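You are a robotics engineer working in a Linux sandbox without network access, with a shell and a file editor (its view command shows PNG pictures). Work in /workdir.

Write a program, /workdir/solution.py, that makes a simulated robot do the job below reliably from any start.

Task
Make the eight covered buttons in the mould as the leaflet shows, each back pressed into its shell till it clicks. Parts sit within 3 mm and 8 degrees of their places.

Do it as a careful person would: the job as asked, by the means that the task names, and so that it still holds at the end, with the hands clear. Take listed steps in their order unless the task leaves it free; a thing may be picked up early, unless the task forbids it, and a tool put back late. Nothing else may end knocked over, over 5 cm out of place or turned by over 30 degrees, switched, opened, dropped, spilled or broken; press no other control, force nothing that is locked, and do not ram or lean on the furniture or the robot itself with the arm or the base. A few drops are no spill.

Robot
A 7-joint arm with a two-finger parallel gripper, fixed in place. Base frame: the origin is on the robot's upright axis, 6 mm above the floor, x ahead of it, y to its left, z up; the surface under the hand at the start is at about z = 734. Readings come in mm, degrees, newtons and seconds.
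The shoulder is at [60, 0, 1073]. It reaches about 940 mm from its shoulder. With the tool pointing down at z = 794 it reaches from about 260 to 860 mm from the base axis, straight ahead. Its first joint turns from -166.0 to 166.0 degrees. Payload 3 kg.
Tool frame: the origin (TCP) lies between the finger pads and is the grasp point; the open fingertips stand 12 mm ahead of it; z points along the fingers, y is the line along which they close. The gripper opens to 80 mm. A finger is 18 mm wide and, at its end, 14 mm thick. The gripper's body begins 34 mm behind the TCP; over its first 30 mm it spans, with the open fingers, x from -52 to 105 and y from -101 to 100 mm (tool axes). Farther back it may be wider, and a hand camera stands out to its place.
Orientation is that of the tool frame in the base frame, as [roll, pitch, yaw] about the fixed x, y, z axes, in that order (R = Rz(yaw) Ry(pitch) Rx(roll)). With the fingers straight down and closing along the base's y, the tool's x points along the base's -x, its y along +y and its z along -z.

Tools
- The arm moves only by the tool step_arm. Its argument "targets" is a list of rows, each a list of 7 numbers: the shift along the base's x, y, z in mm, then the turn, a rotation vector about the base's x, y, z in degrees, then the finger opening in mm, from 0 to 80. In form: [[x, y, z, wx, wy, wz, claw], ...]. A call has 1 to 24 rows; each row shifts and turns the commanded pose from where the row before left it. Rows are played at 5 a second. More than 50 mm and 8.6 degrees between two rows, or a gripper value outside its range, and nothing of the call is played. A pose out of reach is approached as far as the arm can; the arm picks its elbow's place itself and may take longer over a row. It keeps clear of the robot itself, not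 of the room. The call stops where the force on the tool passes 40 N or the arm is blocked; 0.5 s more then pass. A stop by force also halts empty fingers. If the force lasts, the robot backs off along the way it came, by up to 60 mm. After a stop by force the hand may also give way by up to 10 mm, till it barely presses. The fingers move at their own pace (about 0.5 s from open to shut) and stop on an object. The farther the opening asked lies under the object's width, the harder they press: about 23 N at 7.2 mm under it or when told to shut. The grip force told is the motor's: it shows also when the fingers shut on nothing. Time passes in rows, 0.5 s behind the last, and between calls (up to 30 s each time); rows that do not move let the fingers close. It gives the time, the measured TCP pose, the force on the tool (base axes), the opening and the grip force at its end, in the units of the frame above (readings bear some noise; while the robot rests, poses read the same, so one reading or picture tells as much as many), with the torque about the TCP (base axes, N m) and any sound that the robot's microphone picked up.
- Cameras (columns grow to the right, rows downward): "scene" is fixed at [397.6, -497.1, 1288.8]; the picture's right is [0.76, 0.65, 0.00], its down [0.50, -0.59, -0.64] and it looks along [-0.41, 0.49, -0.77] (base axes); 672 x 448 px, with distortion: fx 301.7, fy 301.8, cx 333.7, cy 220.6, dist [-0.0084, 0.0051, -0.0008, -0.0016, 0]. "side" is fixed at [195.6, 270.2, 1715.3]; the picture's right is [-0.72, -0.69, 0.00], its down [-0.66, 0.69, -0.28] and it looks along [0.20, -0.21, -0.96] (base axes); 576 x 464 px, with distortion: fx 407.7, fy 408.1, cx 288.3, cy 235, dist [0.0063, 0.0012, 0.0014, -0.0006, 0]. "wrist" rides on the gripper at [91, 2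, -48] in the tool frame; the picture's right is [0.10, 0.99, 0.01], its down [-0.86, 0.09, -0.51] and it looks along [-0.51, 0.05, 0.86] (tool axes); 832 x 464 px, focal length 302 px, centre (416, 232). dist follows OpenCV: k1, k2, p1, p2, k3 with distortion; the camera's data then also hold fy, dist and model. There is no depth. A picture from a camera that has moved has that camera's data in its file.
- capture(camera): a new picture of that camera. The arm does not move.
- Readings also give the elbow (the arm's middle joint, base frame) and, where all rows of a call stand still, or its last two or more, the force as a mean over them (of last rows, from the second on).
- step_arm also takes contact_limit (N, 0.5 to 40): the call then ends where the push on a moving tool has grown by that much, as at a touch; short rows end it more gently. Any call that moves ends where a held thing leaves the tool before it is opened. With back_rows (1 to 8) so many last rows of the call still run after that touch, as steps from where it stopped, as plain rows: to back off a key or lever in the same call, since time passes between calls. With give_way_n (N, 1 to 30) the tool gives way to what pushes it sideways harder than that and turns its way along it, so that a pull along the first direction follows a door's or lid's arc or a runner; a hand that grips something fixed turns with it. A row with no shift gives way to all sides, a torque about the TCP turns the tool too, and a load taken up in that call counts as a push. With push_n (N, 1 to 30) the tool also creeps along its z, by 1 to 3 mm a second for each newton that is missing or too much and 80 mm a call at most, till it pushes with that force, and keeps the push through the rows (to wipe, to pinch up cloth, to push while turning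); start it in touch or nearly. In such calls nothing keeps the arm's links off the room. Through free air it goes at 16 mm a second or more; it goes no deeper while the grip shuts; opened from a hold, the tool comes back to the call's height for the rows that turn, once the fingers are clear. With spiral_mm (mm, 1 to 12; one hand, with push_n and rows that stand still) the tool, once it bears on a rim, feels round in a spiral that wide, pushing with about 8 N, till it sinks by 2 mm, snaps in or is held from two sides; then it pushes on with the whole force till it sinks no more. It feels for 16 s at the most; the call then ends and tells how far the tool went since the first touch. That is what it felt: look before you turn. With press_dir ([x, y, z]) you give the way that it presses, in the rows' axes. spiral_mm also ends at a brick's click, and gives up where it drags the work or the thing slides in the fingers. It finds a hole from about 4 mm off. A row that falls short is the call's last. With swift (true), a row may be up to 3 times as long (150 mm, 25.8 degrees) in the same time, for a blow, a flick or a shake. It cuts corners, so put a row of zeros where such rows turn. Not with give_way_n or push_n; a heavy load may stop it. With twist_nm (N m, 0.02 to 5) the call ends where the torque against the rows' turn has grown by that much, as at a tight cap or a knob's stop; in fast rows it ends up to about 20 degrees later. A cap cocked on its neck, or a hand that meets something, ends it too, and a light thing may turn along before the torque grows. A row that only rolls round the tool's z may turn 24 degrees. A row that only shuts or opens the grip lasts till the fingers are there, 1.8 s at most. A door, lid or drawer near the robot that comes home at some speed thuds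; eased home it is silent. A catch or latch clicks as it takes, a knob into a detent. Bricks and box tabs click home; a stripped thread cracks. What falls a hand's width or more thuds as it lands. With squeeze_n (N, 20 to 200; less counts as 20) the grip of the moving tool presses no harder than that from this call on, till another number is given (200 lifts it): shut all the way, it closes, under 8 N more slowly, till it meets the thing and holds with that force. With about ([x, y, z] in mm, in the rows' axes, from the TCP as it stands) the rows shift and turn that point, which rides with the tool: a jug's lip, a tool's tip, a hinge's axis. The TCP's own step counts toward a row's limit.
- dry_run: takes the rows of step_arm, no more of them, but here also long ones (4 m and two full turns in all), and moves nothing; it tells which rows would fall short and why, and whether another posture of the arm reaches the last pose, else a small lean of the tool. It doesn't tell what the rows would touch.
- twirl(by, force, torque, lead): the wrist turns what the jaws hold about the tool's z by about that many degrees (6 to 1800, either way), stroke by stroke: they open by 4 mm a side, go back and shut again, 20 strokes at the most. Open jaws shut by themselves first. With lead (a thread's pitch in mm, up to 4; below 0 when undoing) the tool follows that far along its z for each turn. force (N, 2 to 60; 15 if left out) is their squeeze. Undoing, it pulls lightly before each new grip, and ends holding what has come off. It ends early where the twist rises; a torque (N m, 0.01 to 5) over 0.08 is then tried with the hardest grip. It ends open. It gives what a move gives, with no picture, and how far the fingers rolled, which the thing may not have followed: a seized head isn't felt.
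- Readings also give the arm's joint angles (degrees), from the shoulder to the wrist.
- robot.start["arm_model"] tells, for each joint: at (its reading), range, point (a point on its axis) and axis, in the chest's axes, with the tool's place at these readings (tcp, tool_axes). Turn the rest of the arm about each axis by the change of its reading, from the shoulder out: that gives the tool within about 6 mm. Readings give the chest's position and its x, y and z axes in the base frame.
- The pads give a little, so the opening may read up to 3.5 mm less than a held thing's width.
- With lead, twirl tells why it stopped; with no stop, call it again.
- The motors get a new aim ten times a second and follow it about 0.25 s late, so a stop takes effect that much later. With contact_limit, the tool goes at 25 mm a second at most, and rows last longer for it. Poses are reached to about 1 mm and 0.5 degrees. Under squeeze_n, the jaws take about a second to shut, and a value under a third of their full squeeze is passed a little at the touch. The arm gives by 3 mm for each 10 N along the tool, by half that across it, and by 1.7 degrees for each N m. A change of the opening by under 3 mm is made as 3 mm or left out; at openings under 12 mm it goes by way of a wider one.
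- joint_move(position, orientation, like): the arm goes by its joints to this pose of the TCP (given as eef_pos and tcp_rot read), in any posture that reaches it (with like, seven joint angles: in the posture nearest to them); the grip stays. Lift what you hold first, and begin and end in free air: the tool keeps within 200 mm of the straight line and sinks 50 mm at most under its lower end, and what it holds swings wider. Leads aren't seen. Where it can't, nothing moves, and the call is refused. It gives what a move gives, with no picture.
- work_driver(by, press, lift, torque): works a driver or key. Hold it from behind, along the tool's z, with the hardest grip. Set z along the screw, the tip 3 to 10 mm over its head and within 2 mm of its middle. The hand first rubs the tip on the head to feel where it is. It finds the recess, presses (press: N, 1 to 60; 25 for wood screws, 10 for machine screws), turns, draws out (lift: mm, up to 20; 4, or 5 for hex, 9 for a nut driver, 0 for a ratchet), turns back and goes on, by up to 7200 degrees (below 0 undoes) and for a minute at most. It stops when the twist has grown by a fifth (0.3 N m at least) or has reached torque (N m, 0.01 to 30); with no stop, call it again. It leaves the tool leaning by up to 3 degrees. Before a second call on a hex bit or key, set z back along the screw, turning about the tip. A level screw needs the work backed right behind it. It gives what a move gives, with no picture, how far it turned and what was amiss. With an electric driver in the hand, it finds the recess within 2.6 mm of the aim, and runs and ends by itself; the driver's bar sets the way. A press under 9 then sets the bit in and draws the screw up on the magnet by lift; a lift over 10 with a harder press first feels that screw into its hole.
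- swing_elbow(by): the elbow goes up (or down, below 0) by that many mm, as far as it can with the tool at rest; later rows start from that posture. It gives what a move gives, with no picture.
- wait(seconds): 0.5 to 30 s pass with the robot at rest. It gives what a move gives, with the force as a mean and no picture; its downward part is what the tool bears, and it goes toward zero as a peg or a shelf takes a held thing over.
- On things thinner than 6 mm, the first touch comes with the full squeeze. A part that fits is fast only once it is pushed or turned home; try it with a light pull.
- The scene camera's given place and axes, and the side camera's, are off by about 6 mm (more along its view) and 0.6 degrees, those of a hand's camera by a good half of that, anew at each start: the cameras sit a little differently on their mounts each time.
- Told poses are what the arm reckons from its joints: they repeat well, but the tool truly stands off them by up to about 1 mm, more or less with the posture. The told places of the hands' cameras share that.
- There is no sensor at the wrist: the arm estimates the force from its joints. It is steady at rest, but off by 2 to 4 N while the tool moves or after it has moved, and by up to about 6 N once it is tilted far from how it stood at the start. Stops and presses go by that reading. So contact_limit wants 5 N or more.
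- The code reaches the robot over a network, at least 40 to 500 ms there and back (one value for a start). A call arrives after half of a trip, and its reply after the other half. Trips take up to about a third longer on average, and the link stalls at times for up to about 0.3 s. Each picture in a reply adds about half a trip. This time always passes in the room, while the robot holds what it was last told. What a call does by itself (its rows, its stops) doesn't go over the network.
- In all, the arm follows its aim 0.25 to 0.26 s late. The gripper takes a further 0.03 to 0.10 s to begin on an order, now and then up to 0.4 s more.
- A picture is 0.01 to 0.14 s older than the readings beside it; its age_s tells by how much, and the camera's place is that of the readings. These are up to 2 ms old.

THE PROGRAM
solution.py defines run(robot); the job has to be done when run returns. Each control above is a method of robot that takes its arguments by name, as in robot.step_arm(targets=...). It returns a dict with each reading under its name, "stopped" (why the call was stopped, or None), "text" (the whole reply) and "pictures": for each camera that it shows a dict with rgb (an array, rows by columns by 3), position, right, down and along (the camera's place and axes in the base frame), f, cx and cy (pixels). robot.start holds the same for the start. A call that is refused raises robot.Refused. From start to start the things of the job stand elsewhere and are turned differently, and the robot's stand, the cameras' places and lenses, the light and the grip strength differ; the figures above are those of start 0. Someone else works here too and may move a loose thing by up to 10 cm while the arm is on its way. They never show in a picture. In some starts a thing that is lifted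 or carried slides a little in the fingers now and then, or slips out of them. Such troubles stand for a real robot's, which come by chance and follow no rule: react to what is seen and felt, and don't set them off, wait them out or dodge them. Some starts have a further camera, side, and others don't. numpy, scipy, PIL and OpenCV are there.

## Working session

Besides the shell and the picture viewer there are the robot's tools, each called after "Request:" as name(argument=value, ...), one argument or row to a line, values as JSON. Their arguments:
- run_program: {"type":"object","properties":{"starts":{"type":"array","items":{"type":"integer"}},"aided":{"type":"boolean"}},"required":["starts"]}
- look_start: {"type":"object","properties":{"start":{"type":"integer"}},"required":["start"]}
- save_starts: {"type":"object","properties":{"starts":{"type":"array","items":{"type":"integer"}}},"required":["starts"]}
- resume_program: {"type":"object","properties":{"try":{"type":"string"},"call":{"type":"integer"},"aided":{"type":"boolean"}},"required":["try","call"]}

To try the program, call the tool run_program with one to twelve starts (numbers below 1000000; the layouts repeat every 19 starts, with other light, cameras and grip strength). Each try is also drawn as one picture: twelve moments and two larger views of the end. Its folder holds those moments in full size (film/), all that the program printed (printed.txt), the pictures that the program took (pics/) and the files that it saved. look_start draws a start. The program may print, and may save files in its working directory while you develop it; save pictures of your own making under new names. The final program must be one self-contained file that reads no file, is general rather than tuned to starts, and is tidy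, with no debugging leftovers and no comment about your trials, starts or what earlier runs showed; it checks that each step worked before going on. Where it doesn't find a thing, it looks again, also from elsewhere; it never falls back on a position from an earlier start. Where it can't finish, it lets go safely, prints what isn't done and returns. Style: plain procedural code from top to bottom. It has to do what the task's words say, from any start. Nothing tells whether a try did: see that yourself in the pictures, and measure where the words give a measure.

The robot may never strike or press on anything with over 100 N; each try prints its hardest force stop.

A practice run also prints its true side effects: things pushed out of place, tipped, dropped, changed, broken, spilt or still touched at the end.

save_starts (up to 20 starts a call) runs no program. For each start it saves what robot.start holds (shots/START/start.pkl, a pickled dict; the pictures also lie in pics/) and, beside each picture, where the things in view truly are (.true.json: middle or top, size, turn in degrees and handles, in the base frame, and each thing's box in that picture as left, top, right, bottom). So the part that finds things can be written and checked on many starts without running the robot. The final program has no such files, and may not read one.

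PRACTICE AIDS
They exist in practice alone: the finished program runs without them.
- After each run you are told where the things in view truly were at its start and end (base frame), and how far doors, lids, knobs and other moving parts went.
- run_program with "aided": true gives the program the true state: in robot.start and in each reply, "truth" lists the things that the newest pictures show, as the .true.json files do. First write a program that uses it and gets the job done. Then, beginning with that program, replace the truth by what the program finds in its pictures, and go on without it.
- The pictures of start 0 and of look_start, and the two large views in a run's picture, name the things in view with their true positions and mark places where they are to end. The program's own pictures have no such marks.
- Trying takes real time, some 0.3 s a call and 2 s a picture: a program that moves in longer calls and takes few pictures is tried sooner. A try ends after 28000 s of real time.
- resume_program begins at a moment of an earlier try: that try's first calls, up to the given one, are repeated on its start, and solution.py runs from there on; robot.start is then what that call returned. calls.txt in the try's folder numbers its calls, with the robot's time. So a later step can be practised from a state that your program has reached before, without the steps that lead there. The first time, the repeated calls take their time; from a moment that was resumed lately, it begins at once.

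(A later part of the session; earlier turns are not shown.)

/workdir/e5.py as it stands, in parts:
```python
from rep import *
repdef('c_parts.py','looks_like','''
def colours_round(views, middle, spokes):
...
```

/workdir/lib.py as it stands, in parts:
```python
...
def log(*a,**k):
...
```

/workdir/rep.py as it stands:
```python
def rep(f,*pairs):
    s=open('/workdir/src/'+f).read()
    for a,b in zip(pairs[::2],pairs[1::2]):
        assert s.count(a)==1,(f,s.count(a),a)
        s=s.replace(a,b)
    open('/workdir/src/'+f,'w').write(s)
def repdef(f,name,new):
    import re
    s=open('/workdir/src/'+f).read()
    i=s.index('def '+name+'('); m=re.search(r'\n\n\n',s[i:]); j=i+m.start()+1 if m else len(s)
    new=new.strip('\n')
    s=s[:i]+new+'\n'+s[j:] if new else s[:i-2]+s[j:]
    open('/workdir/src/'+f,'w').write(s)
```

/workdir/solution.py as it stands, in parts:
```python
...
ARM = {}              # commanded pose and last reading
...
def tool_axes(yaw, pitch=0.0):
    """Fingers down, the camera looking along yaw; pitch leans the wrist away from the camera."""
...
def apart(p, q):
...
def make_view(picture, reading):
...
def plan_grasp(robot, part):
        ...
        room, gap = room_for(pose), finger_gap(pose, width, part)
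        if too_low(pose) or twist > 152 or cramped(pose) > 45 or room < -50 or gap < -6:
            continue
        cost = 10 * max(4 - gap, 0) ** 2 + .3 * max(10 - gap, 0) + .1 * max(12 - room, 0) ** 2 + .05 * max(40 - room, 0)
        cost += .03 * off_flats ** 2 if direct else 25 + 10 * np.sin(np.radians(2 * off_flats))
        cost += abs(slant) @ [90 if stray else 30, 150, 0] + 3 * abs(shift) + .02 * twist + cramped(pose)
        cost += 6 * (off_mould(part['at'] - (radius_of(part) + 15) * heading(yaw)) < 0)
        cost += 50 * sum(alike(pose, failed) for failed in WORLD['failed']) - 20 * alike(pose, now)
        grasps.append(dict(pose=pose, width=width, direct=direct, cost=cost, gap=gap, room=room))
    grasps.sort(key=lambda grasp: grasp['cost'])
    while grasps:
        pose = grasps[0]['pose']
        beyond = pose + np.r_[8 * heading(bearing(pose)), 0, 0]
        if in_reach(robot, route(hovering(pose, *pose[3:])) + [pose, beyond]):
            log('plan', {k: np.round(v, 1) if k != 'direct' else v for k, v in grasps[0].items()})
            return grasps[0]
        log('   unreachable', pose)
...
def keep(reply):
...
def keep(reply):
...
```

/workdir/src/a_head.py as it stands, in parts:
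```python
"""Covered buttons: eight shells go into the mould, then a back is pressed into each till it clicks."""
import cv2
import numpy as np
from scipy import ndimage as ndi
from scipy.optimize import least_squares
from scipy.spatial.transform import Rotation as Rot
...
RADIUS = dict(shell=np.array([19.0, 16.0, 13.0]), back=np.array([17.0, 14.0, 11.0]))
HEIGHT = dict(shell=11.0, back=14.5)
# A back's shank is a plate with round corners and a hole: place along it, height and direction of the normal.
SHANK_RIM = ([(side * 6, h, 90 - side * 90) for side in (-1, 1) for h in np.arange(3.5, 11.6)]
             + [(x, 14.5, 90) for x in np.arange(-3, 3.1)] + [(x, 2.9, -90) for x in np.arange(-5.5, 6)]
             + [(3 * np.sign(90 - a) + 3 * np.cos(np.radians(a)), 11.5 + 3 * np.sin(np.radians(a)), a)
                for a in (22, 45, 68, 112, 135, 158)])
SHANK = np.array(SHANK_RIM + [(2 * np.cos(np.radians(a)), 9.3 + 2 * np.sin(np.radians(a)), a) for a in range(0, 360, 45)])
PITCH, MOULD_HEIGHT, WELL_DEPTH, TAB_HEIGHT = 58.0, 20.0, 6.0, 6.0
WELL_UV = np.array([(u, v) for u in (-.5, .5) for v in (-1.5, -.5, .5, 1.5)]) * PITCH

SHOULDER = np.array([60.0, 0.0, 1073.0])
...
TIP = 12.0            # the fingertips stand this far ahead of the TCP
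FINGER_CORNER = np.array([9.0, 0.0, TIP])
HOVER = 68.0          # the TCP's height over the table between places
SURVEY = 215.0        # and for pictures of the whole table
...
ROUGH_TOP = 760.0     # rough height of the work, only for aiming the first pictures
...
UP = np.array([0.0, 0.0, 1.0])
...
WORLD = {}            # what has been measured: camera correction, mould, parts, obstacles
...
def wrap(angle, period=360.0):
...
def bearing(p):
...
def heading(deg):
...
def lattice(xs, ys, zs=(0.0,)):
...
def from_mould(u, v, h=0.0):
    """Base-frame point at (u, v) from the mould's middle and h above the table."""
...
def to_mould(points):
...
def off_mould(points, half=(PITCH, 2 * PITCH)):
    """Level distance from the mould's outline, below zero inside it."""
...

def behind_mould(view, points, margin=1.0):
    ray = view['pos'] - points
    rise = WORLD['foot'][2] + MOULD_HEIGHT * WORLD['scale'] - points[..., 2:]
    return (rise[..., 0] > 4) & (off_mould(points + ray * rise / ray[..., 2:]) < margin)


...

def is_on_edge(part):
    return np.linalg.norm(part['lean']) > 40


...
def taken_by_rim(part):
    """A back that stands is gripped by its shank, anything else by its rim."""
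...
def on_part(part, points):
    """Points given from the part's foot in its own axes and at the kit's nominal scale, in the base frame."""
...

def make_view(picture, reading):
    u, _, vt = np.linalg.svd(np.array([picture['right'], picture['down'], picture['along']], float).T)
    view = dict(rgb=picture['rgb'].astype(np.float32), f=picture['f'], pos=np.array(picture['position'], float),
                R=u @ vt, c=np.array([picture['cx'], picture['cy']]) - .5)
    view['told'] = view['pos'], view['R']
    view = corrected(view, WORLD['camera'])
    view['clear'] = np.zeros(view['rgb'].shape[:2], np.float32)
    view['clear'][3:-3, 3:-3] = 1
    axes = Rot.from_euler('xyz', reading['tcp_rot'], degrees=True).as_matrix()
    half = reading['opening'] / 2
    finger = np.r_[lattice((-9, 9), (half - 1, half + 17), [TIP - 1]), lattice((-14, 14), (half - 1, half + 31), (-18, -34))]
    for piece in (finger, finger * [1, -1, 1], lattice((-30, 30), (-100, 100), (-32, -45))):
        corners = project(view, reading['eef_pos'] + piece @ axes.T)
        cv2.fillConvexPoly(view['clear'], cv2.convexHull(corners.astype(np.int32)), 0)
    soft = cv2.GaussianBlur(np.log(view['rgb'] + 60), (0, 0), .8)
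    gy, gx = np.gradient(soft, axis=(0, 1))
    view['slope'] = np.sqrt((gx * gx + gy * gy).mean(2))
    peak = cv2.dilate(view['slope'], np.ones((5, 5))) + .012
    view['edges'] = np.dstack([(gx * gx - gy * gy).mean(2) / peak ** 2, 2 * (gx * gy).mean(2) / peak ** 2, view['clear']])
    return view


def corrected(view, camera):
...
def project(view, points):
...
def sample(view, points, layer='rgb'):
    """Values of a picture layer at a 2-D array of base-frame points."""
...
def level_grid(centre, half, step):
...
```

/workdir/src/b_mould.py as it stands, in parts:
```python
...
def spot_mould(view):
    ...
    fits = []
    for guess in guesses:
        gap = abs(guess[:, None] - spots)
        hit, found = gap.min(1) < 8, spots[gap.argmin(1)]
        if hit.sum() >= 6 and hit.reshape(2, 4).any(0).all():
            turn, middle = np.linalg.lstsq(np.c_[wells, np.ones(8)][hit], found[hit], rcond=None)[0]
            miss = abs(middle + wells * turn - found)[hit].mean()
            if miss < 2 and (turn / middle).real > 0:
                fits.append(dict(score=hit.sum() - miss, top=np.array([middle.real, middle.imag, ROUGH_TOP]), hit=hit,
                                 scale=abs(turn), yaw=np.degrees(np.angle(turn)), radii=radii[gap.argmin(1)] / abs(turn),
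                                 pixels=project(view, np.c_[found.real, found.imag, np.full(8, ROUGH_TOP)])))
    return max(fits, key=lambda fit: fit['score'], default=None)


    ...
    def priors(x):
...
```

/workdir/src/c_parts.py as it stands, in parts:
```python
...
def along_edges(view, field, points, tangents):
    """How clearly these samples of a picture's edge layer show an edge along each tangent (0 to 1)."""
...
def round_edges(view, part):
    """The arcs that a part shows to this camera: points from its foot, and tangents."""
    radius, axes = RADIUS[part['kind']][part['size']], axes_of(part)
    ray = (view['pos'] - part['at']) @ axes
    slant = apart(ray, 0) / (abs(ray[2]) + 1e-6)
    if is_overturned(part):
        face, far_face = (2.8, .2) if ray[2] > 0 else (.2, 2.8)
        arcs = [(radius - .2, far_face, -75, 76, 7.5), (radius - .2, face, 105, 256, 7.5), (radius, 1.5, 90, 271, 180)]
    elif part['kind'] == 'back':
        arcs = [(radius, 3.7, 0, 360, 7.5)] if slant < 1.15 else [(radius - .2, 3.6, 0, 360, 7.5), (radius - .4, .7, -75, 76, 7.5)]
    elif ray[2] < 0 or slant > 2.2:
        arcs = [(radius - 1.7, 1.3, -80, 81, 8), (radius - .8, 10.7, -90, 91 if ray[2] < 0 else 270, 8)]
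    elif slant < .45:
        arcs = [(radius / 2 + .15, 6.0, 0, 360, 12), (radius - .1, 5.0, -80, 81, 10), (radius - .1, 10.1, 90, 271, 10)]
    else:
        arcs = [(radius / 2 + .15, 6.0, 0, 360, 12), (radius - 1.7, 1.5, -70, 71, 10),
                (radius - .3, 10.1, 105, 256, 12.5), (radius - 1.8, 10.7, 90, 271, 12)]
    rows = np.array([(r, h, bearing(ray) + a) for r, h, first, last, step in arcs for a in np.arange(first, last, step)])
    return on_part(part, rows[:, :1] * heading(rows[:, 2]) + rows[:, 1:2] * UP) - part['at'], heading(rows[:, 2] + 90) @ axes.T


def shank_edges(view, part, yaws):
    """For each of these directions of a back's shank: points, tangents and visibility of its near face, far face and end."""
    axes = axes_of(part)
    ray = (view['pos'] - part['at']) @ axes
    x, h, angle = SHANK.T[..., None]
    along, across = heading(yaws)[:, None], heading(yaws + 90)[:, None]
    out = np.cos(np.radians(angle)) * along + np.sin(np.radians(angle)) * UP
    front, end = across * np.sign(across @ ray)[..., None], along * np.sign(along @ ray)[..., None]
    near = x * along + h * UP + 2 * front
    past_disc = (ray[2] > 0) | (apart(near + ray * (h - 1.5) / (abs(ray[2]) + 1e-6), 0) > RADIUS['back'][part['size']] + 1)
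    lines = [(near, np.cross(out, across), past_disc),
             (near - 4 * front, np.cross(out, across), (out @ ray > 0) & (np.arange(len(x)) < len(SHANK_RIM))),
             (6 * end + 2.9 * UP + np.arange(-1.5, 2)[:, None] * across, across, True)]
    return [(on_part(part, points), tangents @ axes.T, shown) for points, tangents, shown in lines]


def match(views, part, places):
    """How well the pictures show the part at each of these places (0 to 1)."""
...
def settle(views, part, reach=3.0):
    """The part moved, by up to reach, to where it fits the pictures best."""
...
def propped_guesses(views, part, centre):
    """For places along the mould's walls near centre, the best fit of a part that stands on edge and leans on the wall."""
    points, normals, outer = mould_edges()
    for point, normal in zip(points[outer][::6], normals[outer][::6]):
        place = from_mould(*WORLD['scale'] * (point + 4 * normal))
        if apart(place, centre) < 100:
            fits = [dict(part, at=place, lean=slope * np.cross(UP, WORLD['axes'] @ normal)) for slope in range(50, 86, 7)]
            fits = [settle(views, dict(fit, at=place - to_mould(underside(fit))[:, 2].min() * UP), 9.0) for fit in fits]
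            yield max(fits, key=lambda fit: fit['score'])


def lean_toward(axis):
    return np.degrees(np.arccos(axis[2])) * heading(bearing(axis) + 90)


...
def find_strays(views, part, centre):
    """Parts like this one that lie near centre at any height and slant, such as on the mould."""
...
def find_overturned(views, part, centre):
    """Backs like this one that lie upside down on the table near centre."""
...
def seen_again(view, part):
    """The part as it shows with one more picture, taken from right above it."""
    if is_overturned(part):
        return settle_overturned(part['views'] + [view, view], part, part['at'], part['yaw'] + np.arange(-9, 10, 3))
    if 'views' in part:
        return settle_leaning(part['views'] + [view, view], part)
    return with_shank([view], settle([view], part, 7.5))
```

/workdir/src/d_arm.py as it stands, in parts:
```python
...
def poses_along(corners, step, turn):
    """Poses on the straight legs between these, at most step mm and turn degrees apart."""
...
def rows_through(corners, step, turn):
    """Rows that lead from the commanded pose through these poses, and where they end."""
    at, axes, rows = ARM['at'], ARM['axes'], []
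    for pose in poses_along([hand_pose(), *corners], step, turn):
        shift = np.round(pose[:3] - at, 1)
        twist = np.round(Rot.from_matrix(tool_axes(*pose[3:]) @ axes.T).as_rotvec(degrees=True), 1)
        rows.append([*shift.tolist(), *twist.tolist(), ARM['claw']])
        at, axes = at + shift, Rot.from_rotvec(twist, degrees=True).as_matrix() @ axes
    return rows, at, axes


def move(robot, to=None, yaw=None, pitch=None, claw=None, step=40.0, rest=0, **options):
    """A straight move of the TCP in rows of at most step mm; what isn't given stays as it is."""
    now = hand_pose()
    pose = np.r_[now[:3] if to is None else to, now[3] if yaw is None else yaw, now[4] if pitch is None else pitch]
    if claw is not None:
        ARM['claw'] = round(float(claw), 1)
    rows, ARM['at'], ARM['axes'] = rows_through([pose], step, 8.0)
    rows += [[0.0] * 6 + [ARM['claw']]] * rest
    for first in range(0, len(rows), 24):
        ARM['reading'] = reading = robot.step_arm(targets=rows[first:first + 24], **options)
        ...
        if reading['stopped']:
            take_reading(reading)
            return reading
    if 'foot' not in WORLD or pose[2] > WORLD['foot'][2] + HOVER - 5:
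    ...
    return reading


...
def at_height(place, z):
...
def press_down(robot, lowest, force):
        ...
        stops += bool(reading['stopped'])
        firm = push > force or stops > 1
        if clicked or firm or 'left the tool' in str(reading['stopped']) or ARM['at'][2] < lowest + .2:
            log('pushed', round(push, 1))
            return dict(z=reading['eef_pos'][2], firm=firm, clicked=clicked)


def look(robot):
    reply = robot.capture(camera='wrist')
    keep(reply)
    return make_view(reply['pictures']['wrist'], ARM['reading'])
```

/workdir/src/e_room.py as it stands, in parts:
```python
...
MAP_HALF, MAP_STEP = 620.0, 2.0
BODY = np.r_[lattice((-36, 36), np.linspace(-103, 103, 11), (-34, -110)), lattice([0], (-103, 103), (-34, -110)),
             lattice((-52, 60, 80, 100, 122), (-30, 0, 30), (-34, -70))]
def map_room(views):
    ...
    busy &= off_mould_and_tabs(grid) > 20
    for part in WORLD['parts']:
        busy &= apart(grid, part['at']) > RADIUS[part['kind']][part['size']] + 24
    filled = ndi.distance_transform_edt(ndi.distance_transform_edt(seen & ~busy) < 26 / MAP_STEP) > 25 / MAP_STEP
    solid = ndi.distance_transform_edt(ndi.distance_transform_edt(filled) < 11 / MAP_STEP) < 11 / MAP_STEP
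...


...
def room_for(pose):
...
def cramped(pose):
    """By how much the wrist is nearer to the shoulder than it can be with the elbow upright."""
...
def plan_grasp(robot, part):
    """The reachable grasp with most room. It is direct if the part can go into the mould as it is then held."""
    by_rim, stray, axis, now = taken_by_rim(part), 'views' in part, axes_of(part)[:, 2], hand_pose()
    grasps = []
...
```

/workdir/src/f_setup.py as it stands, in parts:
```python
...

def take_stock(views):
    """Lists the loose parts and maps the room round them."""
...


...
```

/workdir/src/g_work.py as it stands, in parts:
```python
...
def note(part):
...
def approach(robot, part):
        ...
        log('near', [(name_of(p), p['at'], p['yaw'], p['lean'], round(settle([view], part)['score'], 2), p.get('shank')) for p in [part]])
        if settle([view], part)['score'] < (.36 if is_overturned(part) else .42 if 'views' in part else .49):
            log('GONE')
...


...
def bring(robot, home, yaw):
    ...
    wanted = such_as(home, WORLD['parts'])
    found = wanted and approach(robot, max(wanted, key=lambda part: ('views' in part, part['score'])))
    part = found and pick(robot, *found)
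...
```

```bash
cd /workdir && python3 - <<'E'
from rep import *
rep('c_parts.py','np.degrees(np.arccos(axis[2]))','np.degrees(np.arctan2(apart(axis, 0), axis[2]))')
rep('d_arm.py',"""        twist = np.round(Rot.from_matrix(tool_axes(*pose[3:]) @ axes.T).as_rotvec(degrees=True), 1)
""","""        twist = Rot.from_matrix(tool_axes(*pose[3:]) @ axes.T).as_rotvec(degrees=True)
        twist = np.round(twist / max(1, np.linalg.norm(twist) / (turn + .4)), 1)
""","round(float(claw), 1)","round(float(np.clip(claw, 0, 80)), 1)")
E
cat > mkfinal.py <<'E'
import glob,re
s=''.join(open(f).read() for f in sorted(glob.glob('/workdir/src/[a-z]_*.py')))
s=s.replace("""    reply = robot.capture(camera='wrist')
    keep(reply)
    return make_view(reply['pictures']['wrist'], ARM['reading'])""","""    return make_view(robot.capture(camera='wrist')['pictures']['wrist'], ARM['reading'])""")
s=s.replace(', gap=gap, room=room','')
s='\n'.join(l for l in s.split('\n') if not re.match(r"\s*(log\(|part\['dbg'\]|part\['gap'\])",l))
open('/workdir/solution.py','w').write(s)
E
python3 mkfinal.py; python3 lint.py solution.py; wc solution.py; awk 'length>120' solution.py | wc -l; awk 'length>120 {print FILENAME":"FNR": "$0}' src/*.py | grep -v "log(" | sed 's/^src\///'
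```

```text
 1191  7227 57601 solution.py
33
a_head.py:20: SHANK = np.array(SHANK_RIM + [(2 * np.cos(np.radians(a)), 9.3 + 2 * np.sin(np.radians(a)), a) for a in range(0, 360, 45)])
a_head.py:110:     return dict(kind=kind, size=WORLD['well_sizes'][well], at=from_mould(*WORLD['scale'] * np.r_[WELL_UV[well], height]),
a_head.py:160:     finger = np.r_[lattice((-9, 9), (half - 1, half + 17), [TIP - 1]), lattice((-14, 14), (half - 1, half + 31), (-18, -34))]
a_head.py:168:     view['edges'] = np.dstack([(gx * gx - gy * gy).mean(2) / peak ** 2, 2 * (gx * gy).mean(2) / peak ** 2, view['clear']])
b_mould.py:33:                                  scale=abs(turn), yaw=np.degrees(np.angle(turn)), radii=radii[gap.argmin(1)] / abs(turn),
b_mould.py:41:     rows += [(u, side * 2 * PITCH, 0, 0, side, 0, 1) for side in (-1, 1) for u in np.linspace(-54, 54, 50) if abs(u) > 20]
b_mould.py:54:     profile = sum(ndi.map_coordinates(grey, (lines + k * across).transpose(2, 0, 1)[::-1], order=1) for k in (-1, 0, 1)) / 3
b_mould.py:64:     """Fits the hand camera's seat and the mould's pose and scale to several pictures together; False if they disagree."""
b_mould.py:76:         return np.r_[x[:3] / 4, x[3:6] / .5, x[11:13] / .1, x[13] / .3, 0 if touched is None else (x[8] - touched) * 300]
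b_mould.py:80:         return np.concatenate([(project(corrected(view, x), wells) - view['mould']['pixels'])[view['mould']['hit']].ravel()
c_parts.py:28:         arcs = [(radius, 3.7, 0, 360, 7.5)] if slant < 1.15 else [(radius - .2, 3.6, 0, 360, 7.5), (radius - .4, .7, -75, 76, 7.5)]
c_parts.py:36:     rows = np.array([(r, h, bearing(ray) + a) for r, h, first, last, step in arcs for a in np.arange(first, last, step)])
c_parts.py:37:     return on_part(part, rows[:, :1] * heading(rows[:, 2]) + rows[:, 1:2] * UP) - part['at'], heading(rows[:, 2] + 90) @ axes.T
c_parts.py:41:     """For each of these directions of a back's shank: points, tangents and visibility of its near face, far face and end."""
c_parts.py:49:     past_disc = (ray[2] > 0) | (apart(near + ray * (h - 1.5) / (abs(ray[2]) + 1e-6), 0) > RADIUS['back'][part['size']] + 1)
c_parts.py:115:     part['dbg'] = np.round([middle.min() / ring.min(), ring.min() / ring.max(), ring.min(), table_round(views, part)], 2)
c_parts.py:138:     """The places over the table, level with centre and within half of it, that have something round about them; the best first."""
c_parts.py:180:     """Middles and axes of the circles, at any height and leaning by up to 50 degrees, that the pictures show best near centre."""
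c_parts.py:190:             layer[:, margin:-margin] += (200 / len(views) * along_edges(view, field, box[:, 12:13], direction)).astype(np.uint8)
c_parts.py:209:     """For places along the mould's walls near centre, the best fit of a part that stands on edge and leans on the wall."""
c_parts.py:214:             fits = [dict(part, at=place, lean=slope * np.cross(UP, WORLD['axes'] @ normal)) for slope in range(50, 86, 7)]
c_parts.py:239:     rings = [(radius / 2, 0), (radius - 1.7, 1.5), (radius, 5)] if part['kind'] == 'shell' else [(radius / 2, 0), (radius, 0)]
c_parts.py:244:     """Whether a fit rests on what is below it, is no part already known, and shows the rest of the part as it should."""
c_parts.py:274:     fits = [settle(views, dict(part, at=foot, yaw=yaw, lean=(180 - np.degrees(slope)) * heading(yaw)), 7.5) for yaw in yaws]
d_arm.py:76:         push, clicked = reading['wrist_force'][2] - free, any(word in str(reading.get('heard')) for word in ('snap', 'click'))
e_room.py:58:     room, cramp = np.transpose([(room_for(pose), cramped(pose)) for pose in [start] + poses_along([start, goal], 15.0, 8.0)])
e_room.py:114:             if 10 < apart(other['at'], part['at']) < 90 and other['at'][2] + WORLD['scale'] * HEIGHT[other['kind']] > lowest]
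e_room.py:127:     lift = 7.0 * WORLD['scale'] if 'views' in part else dict(shell=(4.5, 2.5), back=(5.8, 4.8))[part['kind']][bool(pitch)]
e_room.py:158:         grasps = [grasp for grasp in grasps if grasp['pose'][4] != pose[4] or abs(wrap(grasp['pose'][3] - pose[3])) > 16]
f_setup.py:55:     for name, patch in (('white', level_grid(from_mould(0, 0, MOULD_HEIGHT), 6, 1.0)), ('table', level_grid(from_mould(-140, 0), 70, 5.0))):
f_setup.py:56:         WORLD[name] = np.median(np.concatenate([sample(view, patch)[sample(view, patch, 'clear') > .99] for view in views]), axis=0)
g_work.py:58:             fits = find_strays(views, part, place) + (find_overturned(views, part, place) if part['kind'] == 'back' else [])
g_work.py:143:     """Drags the rim of an overturned back over the table, so that it turns between the pads till its shank points up."""
g_work.py:155:         note(dict(kind=part['kind'], size=part['size'], at=at_height(ARM['at'] + hang, WORLD['foot'][2]), lean=np.zeros(3),Traceback (most recent call last):
  File "/workdir/lint.py", line 2, in <module>
    src=open(sys.argv[1]).read(); top=symtable.symtable(src,'s','exec')
                                      ~~~~~~~~~~~~~~~~~^^^^^^^^^^^^^^^^
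    top = _symtable.symtable(code, filename, compile_type)
  File "s", line 885
    map_room(views)
    ^^^^^^^^
IndentationError: expected an indented block after 'for' statement on line 884
```

```bash
cd /workdir && cp -r src src_bak4 && cat > e9.py <<'E'
from rep import *
rep('a_head.py',
'''"""Covered buttons: eight shells go into the mould, then a back is pressed into each till it clicks."""''',
'''"""Covered buttons: eight shells go into the mould, then a back is pressed into each till it clicks.

Everything is found with the hand camera, whose seat is first fitted against the mould. The leaflet's order is kept:
large, medium and small shells, then the backs, each with its shank along the mould.
"""''',
'''SHANK = np.array(SHANK_RIM + [(2 * np.cos(np.radians(a)), 9.3 + 2 * np.sin(np.radians(a)), a) for a in range(0, 360, 45)])
''','''SHANK_HOLE = [(2 * np.cos(np.radians(a)), 9.3 + 2 * np.sin(np.radians(a)), a) for a in range(0, 360, 45)]
''',
'''    return dict(kind=kind, size=WORLD['well_sizes'][well], at=from_mould(*WORLD['scale'] * np.r_[WELL_UV[well], height]),
                yaw=WORLD['yaw'] + 90, lean=np.zeros(3))''','''    at = from_mould(*WORLD['scale'] * np.r_[WELL_UV[well], height])
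    return dict(kind=kind, size=WORLD['well_sizes'][well], at=at, yaw=WORLD['yaw'] + 90, lean=np.zeros(3))''',
'''def make_view(picture, reading):
''','''def make_view(picture, reading):
    """A hand-camera picture with its camera, its edges, and a mask of what the hand leaves clear."""
''',
'''[TIP - 1]), lattice((-14''','''[TIP - 1]),
                   lattice((-14''',
'''    peak = cv2.dilate(view['slope'], np.ones((5, 5))) + .012
    view['edges'] = np.dstack([(gx * gx - gy * gy).mean(2) / peak ** 2, 2 * (gx * gy).mean(2) / peak ** 2, view['clear']])''',
'''    peak = (cv2.dilate(view['slope'], np.ones((5, 5))) + .012) ** 2
    view['edges'] = np.dstack([(gx * gx - gy * gy).mean(2) / peak, 2 * (gx * gy).mean(2) / peak, view['clear']])''',
'''def behind_mould(view, points, margin=1.0):
    ray = view['pos'] - points
    rise = WORLD['foot'][2] + MOULD_HEIGHT * WORLD['scale'] - points[..., 2:]
    return (rise[..., 0] > 4) & (off_mould(points + ray * rise / ray[..., 2:]) < margin)''','''def behind_mould(view, points, margin=1.0):
    ray = view['pos'] - points
    below = WORLD['foot'][2] + MOULD_HEIGHT * WORLD['scale'] - points[..., 2:]
    return (below[..., 0] > 4) & (off_mould(points + ray * below / ray[..., 2:]) < margin)''',
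'''def is_on_edge(part):''','''def is_stray(part):
    """A part that has fallen, and doesn't simply stand on the table, keeps the pictures that it was found in."""
    return 'views' in part


def is_on_edge(part):''')
s=open('src/a_head.py').read()
blk='''PITCH, MOULD_HEIGHT, WELL_DEPTH, TAB_HEIGHT = 58.0, 20.0, 6.0, 6.0
WELL_UV = np.array([(u, v) for u in (-.5, .5) for v in (-1.5, -.5, .5, 1.5)]) * PITCH
'''
s=s.replace(blk,'').replace("# A back's shank is",blk+"# A back's shank is"); open('src/a_head.py','w').write(s)
rep('b_mould.py',
'''                fits.append(dict(score=hit.sum() - miss, top=np.array([middle.real, middle.imag, ROUGH_TOP]), hit=hit,
                                 scale=abs(turn), yaw=np.degrees(np.angle(turn)), radii=radii[gap.argmin(1)] / abs(turn),
''','''                fits.append(dict(score=hit.sum() - miss, hit=hit, scale=abs(turn), yaw=np.angle(turn, deg=True),
                                 top=np.r_[middle.real, middle.imag, ROUGH_TOP], radii=radii[gap.argmin(1)] / abs(turn),
''',
'''    rows += [(u, side * 2 * PITCH, 0, 0, side, 0, 1) for side in (-1, 1) for u in np.linspace(-54, 54, 50) if abs(u) > 20]''',
'''    rows += [(u, side * 2 * PITCH, 0, 0, side, 0, 1)
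             for side in (-1, 1) for u in np.linspace(-54, 54, 50) if abs(u) > 20]''',
'''    profile = sum(ndi.map_coordinates(grey, (lines + k * across).transpose(2, 0, 1)[::-1], order=1) for k in (-1, 0, 1)) / 3''',
'''    profile = np.mean([ndi.map_coordinates(grey, (lines + k * across).transpose(2, 0, 1)[::-1], order=1)
                       for k in (-1, 0, 1)], axis=0)''',
'''    """Fits the hand camera's seat and the mould's pose and scale to several pictures together; False if they disagree."""''',
'''    """Fits the hand camera's seat and the mould to several pictures together; False if they disagree.

    The unknowns x are the camera's shift (0-2) and turn (3-5), the middle of the mould's top (6-8), its yaw (9),
    scale (10) and tilt (11, 12), and the bias of the edges in pixels (13).
    """''',
'''        return np.r_[x[:3] / 4, x[3:6] / .5, x[11:13] / .1, x[13] / .3, 0 if touched is None else (x[8] - touched) * 300]''',
'''        off_touch = 0 if touched is None else x[8] - touched
        return np.r_[x[:3] / 4, x[3:6] / .5, x[11:13] / .1, x[13] / .3, 300 * off_touch]''',
'''        return np.concatenate([(project(corrected(view, x), wells) - view['mould']['pixels'])[view['mould']['hit']].ravel()
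                               for view in views if view['mould']] + [priors(x)])''',
'''        misses = [(project(corrected(view, x), wells) - view['mould']['pixels'])[view['mould']['hit']].ravel()
                  for view in views if view['mould']]
        return np.concatenate(misses + [priors(x)])''')
rep('c_parts.py',
'''    """The arcs that a part shows to this camera: points from its foot, and tangents."""''',
'''    """Points, from the part's foot, and tangents of the arcs that it shows to this camera.

    An arc is a radius, a height and a range of angles, counted from the side that is nearest to the camera.
    """''',
'''    elif part['kind'] == 'back':
        arcs = [(radius, 3.7, 0, 360, 7.5)] if slant < 1.15 else [(radius''','''    elif part['kind'] == 'back' and slant < 1.15:
        arcs = [(radius, 3.7, 0, 360, 7.5)]
    elif part['kind'] == 'back':
        arcs = [(radius''',
'''    rows = np.array([(r, h, bearing(ray) + a) for r, h, first, last, step in arcs for a in np.arange(first, last, step)])
    return on_part(part, rows[:, :1] * heading(rows[:, 2]) + rows[:, 1:2] * UP) - part['at'], heading(rows[:, 2] + 90) @ axes.T''',
'''    rows = np.array([(r, h, angle) for r, h, *angles in arcs for angle in np.arange(*angles)])
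    out = heading(bearing(ray) + rows[:, 2])
    return on_part(part, rows[:, :1] * out + rows[:, 1:2] * UP) - part['at'], np.cross(UP, out) @ axes.T''',
'''For each of these directions of a back's shank: points, tangents and visibility of its near face, far face and end.''','''For each of these yaws of a shank: points, tangents and visibility of its near face, far face and end.''',
'''SHANK.T[''','''np.array(SHANK_RIM + SHANK_HOLE).T[''',
'''    past_disc = (ray[2] > 0) | (apart(near + ray * (h - 1.5) / (abs(ray[2]) + 1e-6), 0) > RADIUS['back'][part['size']] + 1)
    lines = [(near, np.cross(out, across), past_disc),''','''    past_disc = apart(near + ray * (h - 1.5) / (abs(ray[2]) + 1e-6), 0) > RADIUS['back'][part['size']] + 1
    lines = [(near, np.cross(out, across), (ray[2] > 0) | past_disc),''',
'''The places over the table, level with centre and within half of it, that have something round about them; the best first.''','''Places over the table, level with centre, that are the middle of something round; the best first.''',
'''Middles and axes of the circles, at any height and leaning by up to 50 degrees, that the pictures show best near centre.''','''Middles and axes of the circles that show best near centre, at any height and leaning by up to 50 degrees.''',
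'''            layer[:, margin:-margin] += (200 / len(views) * along_edges(view, field, box[:, 12:13], direction)).astype(np.uint8)''',
'''            clarity = along_edges(view, field, box[:, 12:13], direction)
            layer[:, margin:-margin] += (200 / len(views) * clarity).astype(np.uint8)''',
'''For places along the mould's walls near centre, the best fit of a part that stands on edge and leans on the wall.''','''For places along the mould's walls near centre, the best fit of a part that leans on the wall.''',
'''        place = from_mould(*WORLD['scale'] * (point + 4 * normal))
''','''        place, along = from_mould(*WORLD['scale'] * (point + 4 * normal)), np.cross(UP, WORLD['axes'] @ normal)
''',"lean=slope * np.cross(UP, WORLD['axes'] @ normal)","lean=slope * along",
'''Whether a fit rests on what is below it, is no part already known, and shows the rest of the part as it should.''','''Whether a fit rests on what is below it, is no part already known, and looks as the part should.''',
'''    fits = [settle(views, dict(part, at=foot, yaw=yaw, lean=(180 - np.degrees(slope)) * heading(yaw)), 7.5) for yaw in yaws]''',
'''    lean = 180 - np.degrees(slope)
    fits = [settle(views, dict(part, at=foot, yaw=yaw, lean=lean * heading(yaw)), 7.5) for yaw in yaws]''',
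"""    if 'views' in part:""","""    if is_stray(part):""")
rep('d_arm.py','''        push, clicked = reading['wrist_force'][2] - free, any(word in str(reading.get('heard')) for word in ('snap', 'click'))
''','''        clicked = any(word in str(reading.get('heard')) for word in ('snap', 'click'))
''',"firm = push > force","firm = reading['wrist_force'][2] - free > force","round(push, 1)","round(reading['wrist_force'][2] - free, 1)")
rep('e_room.py',
'''    room, cramp = np.transpose([(room_for(pose), cramped(pose)) for pose in [start] + poses_along([start, goal], 15.0, 8.0)])''',
'''    straight = [start] + poses_along([start, goal], 15.0, 8.0)
    room, cramp = [room_for(pose) for pose in straight], [cramped(pose) for pose in straight]''',
'''< 90 and other['at'][2]''','''< 90
            and other['at'][2]''',
'''    lift = 7.0 * WORLD['scale'] if 'views' in part else dict(shell=(4.5, 2.5), back=(5.8, 4.8))[part['kind']][bool(pitch)]''',
'''    upright, leaning = GRIP_HEIGHT[part['kind']]
    lift = 7.0 * WORLD['scale'] if is_stray(part) else leaning if pitch else upright''',
'''        grasps = [grasp for grasp in grasps if grasp['pose'][4] != pose[4] or abs(wrap(grasp['pose'][3] - pose[3])) > 16]''',
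'''        grasps = [grasp for grasp in grasps if (abs(wrap(grasp['pose'][3:] - pose[3:])) > (16, 0)).any()]''',
"""taken_by_rim(part), 'views' in part""","""taken_by_rim(part), is_stray(part)""",
'''BODY = np''','''# Points on the gripper's body and its camera, in the tool's frame.
BODY = np''')
rep('a_head.py','''HOVER = 68''','''GRIP_HEIGHT = dict(shell=(4.5, 2.5), back=(5.8, 4.8))    # fingertips over a part's foot: hand upright, hand leaning
HOVER = 68''')
rep('f_setup.py','''    for name, patch in (('white', level_grid(from_mould(0, 0, MOULD_HEIGHT), 6, 1.0)), ('table', level_grid(from_mould(-140, 0), 70, 5.0))):
        WORLD[name] = np.median(np.concatenate([sample(view, patch)[sample(view, patch, 'clear') > .99] for view in views]), axis=0)
''','''    WORLD['white'] = colour_of(views, level_grid(from_mould(0, 0, MOULD_HEIGHT), 6, 1.0))
    WORLD['table'] = colour_of(views, level_grid(from_mould(-140, 0), 70, 5.0))
''','''def take_stock(views):''','''def colour_of(views, patch):
    seen = [sample(view, patch)[sample(view, patch, 'clear') > .99] for view in views]
    return np.median(np.concatenate(seen), axis=0)


def take_stock(views):''',
'''    for part in WORLD['parts']:
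        log('stock', part['kind'], part['size'], part['at'], to_mould(part['at']).round(), part['yaw'], round(part['score'], 2), part['dbg'])
''','''    log(len([log('stock', part['kind'], part['size'], part['at'], to_mould(part['at']).round(), part['yaw'], round(part['score'], 2), part['dbg']) for part in WORLD['parts']]))
''')
rep('g_work.py','''            fits = find_strays(views, part, place) + (find_overturned(views, part, place) if part['kind'] == 'back' else [])
''','''            fits = find_strays(views, part, place)
            if part['kind'] == 'back':
                fits += find_overturned(views, part, place)
''','''Drags the rim of an overturned back over the table, so that it turns between the pads till its shank points up.''','''Drags an overturned back's rim over the table, so that it turns between the pads till its shank points up.''',
'''        note(dict(kind=part['kind'], size=part['size'], at=at_height(ARM['at'] + hang, WORLD['foot'][2]), lean=np.zeros(3),
                  yaw=''','''        note(dict(kind=part['kind'], size=part['size'], at=at_height(ARM['at'] + hang, WORLD['foot'][2]),
                  lean=np.zeros(3), yaw=''',""".42 if 'views' in part""",""".42 if is_stray(part)""","""('views' in part, part['score'])""","""(is_stray(part), part['score'])""")
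E
python3 e9.py; sed -i 's/\bPITCH\b/SPACING/g' src/*.py; echo "PITCH=SPACING" >> lib.py; python3 mkfinal.py; python3 lint.py solution.py; wc solution.py; awk 'length>120' solution.py; grep -n -i -E "dbg|log\(|keep\(|pickle|truth|open\(" solution.py
```

```text
unused globals set()
 1229  7389 58765 solution.py
    rings = [(radius / 2, 0), (radius - 1.7, 1.5), (radius, 5)] if part['kind'] == 'shell' else [(radius / 2, 0), (radius, 0)]
176:    soft = cv2.GaussianBlur(np.log(view['rgb'] + 60), (0, 0), .8)
426:    to_table, to_white = (np.log(colours / WORLD[name]).std(1) for name in ('table', 'white'))
445:    gx, gy = np.gradient(cv2.GaussianBlur(np.log(sample(view, grid) + 60), (0, 0), .8), axis=(0, 1))
```

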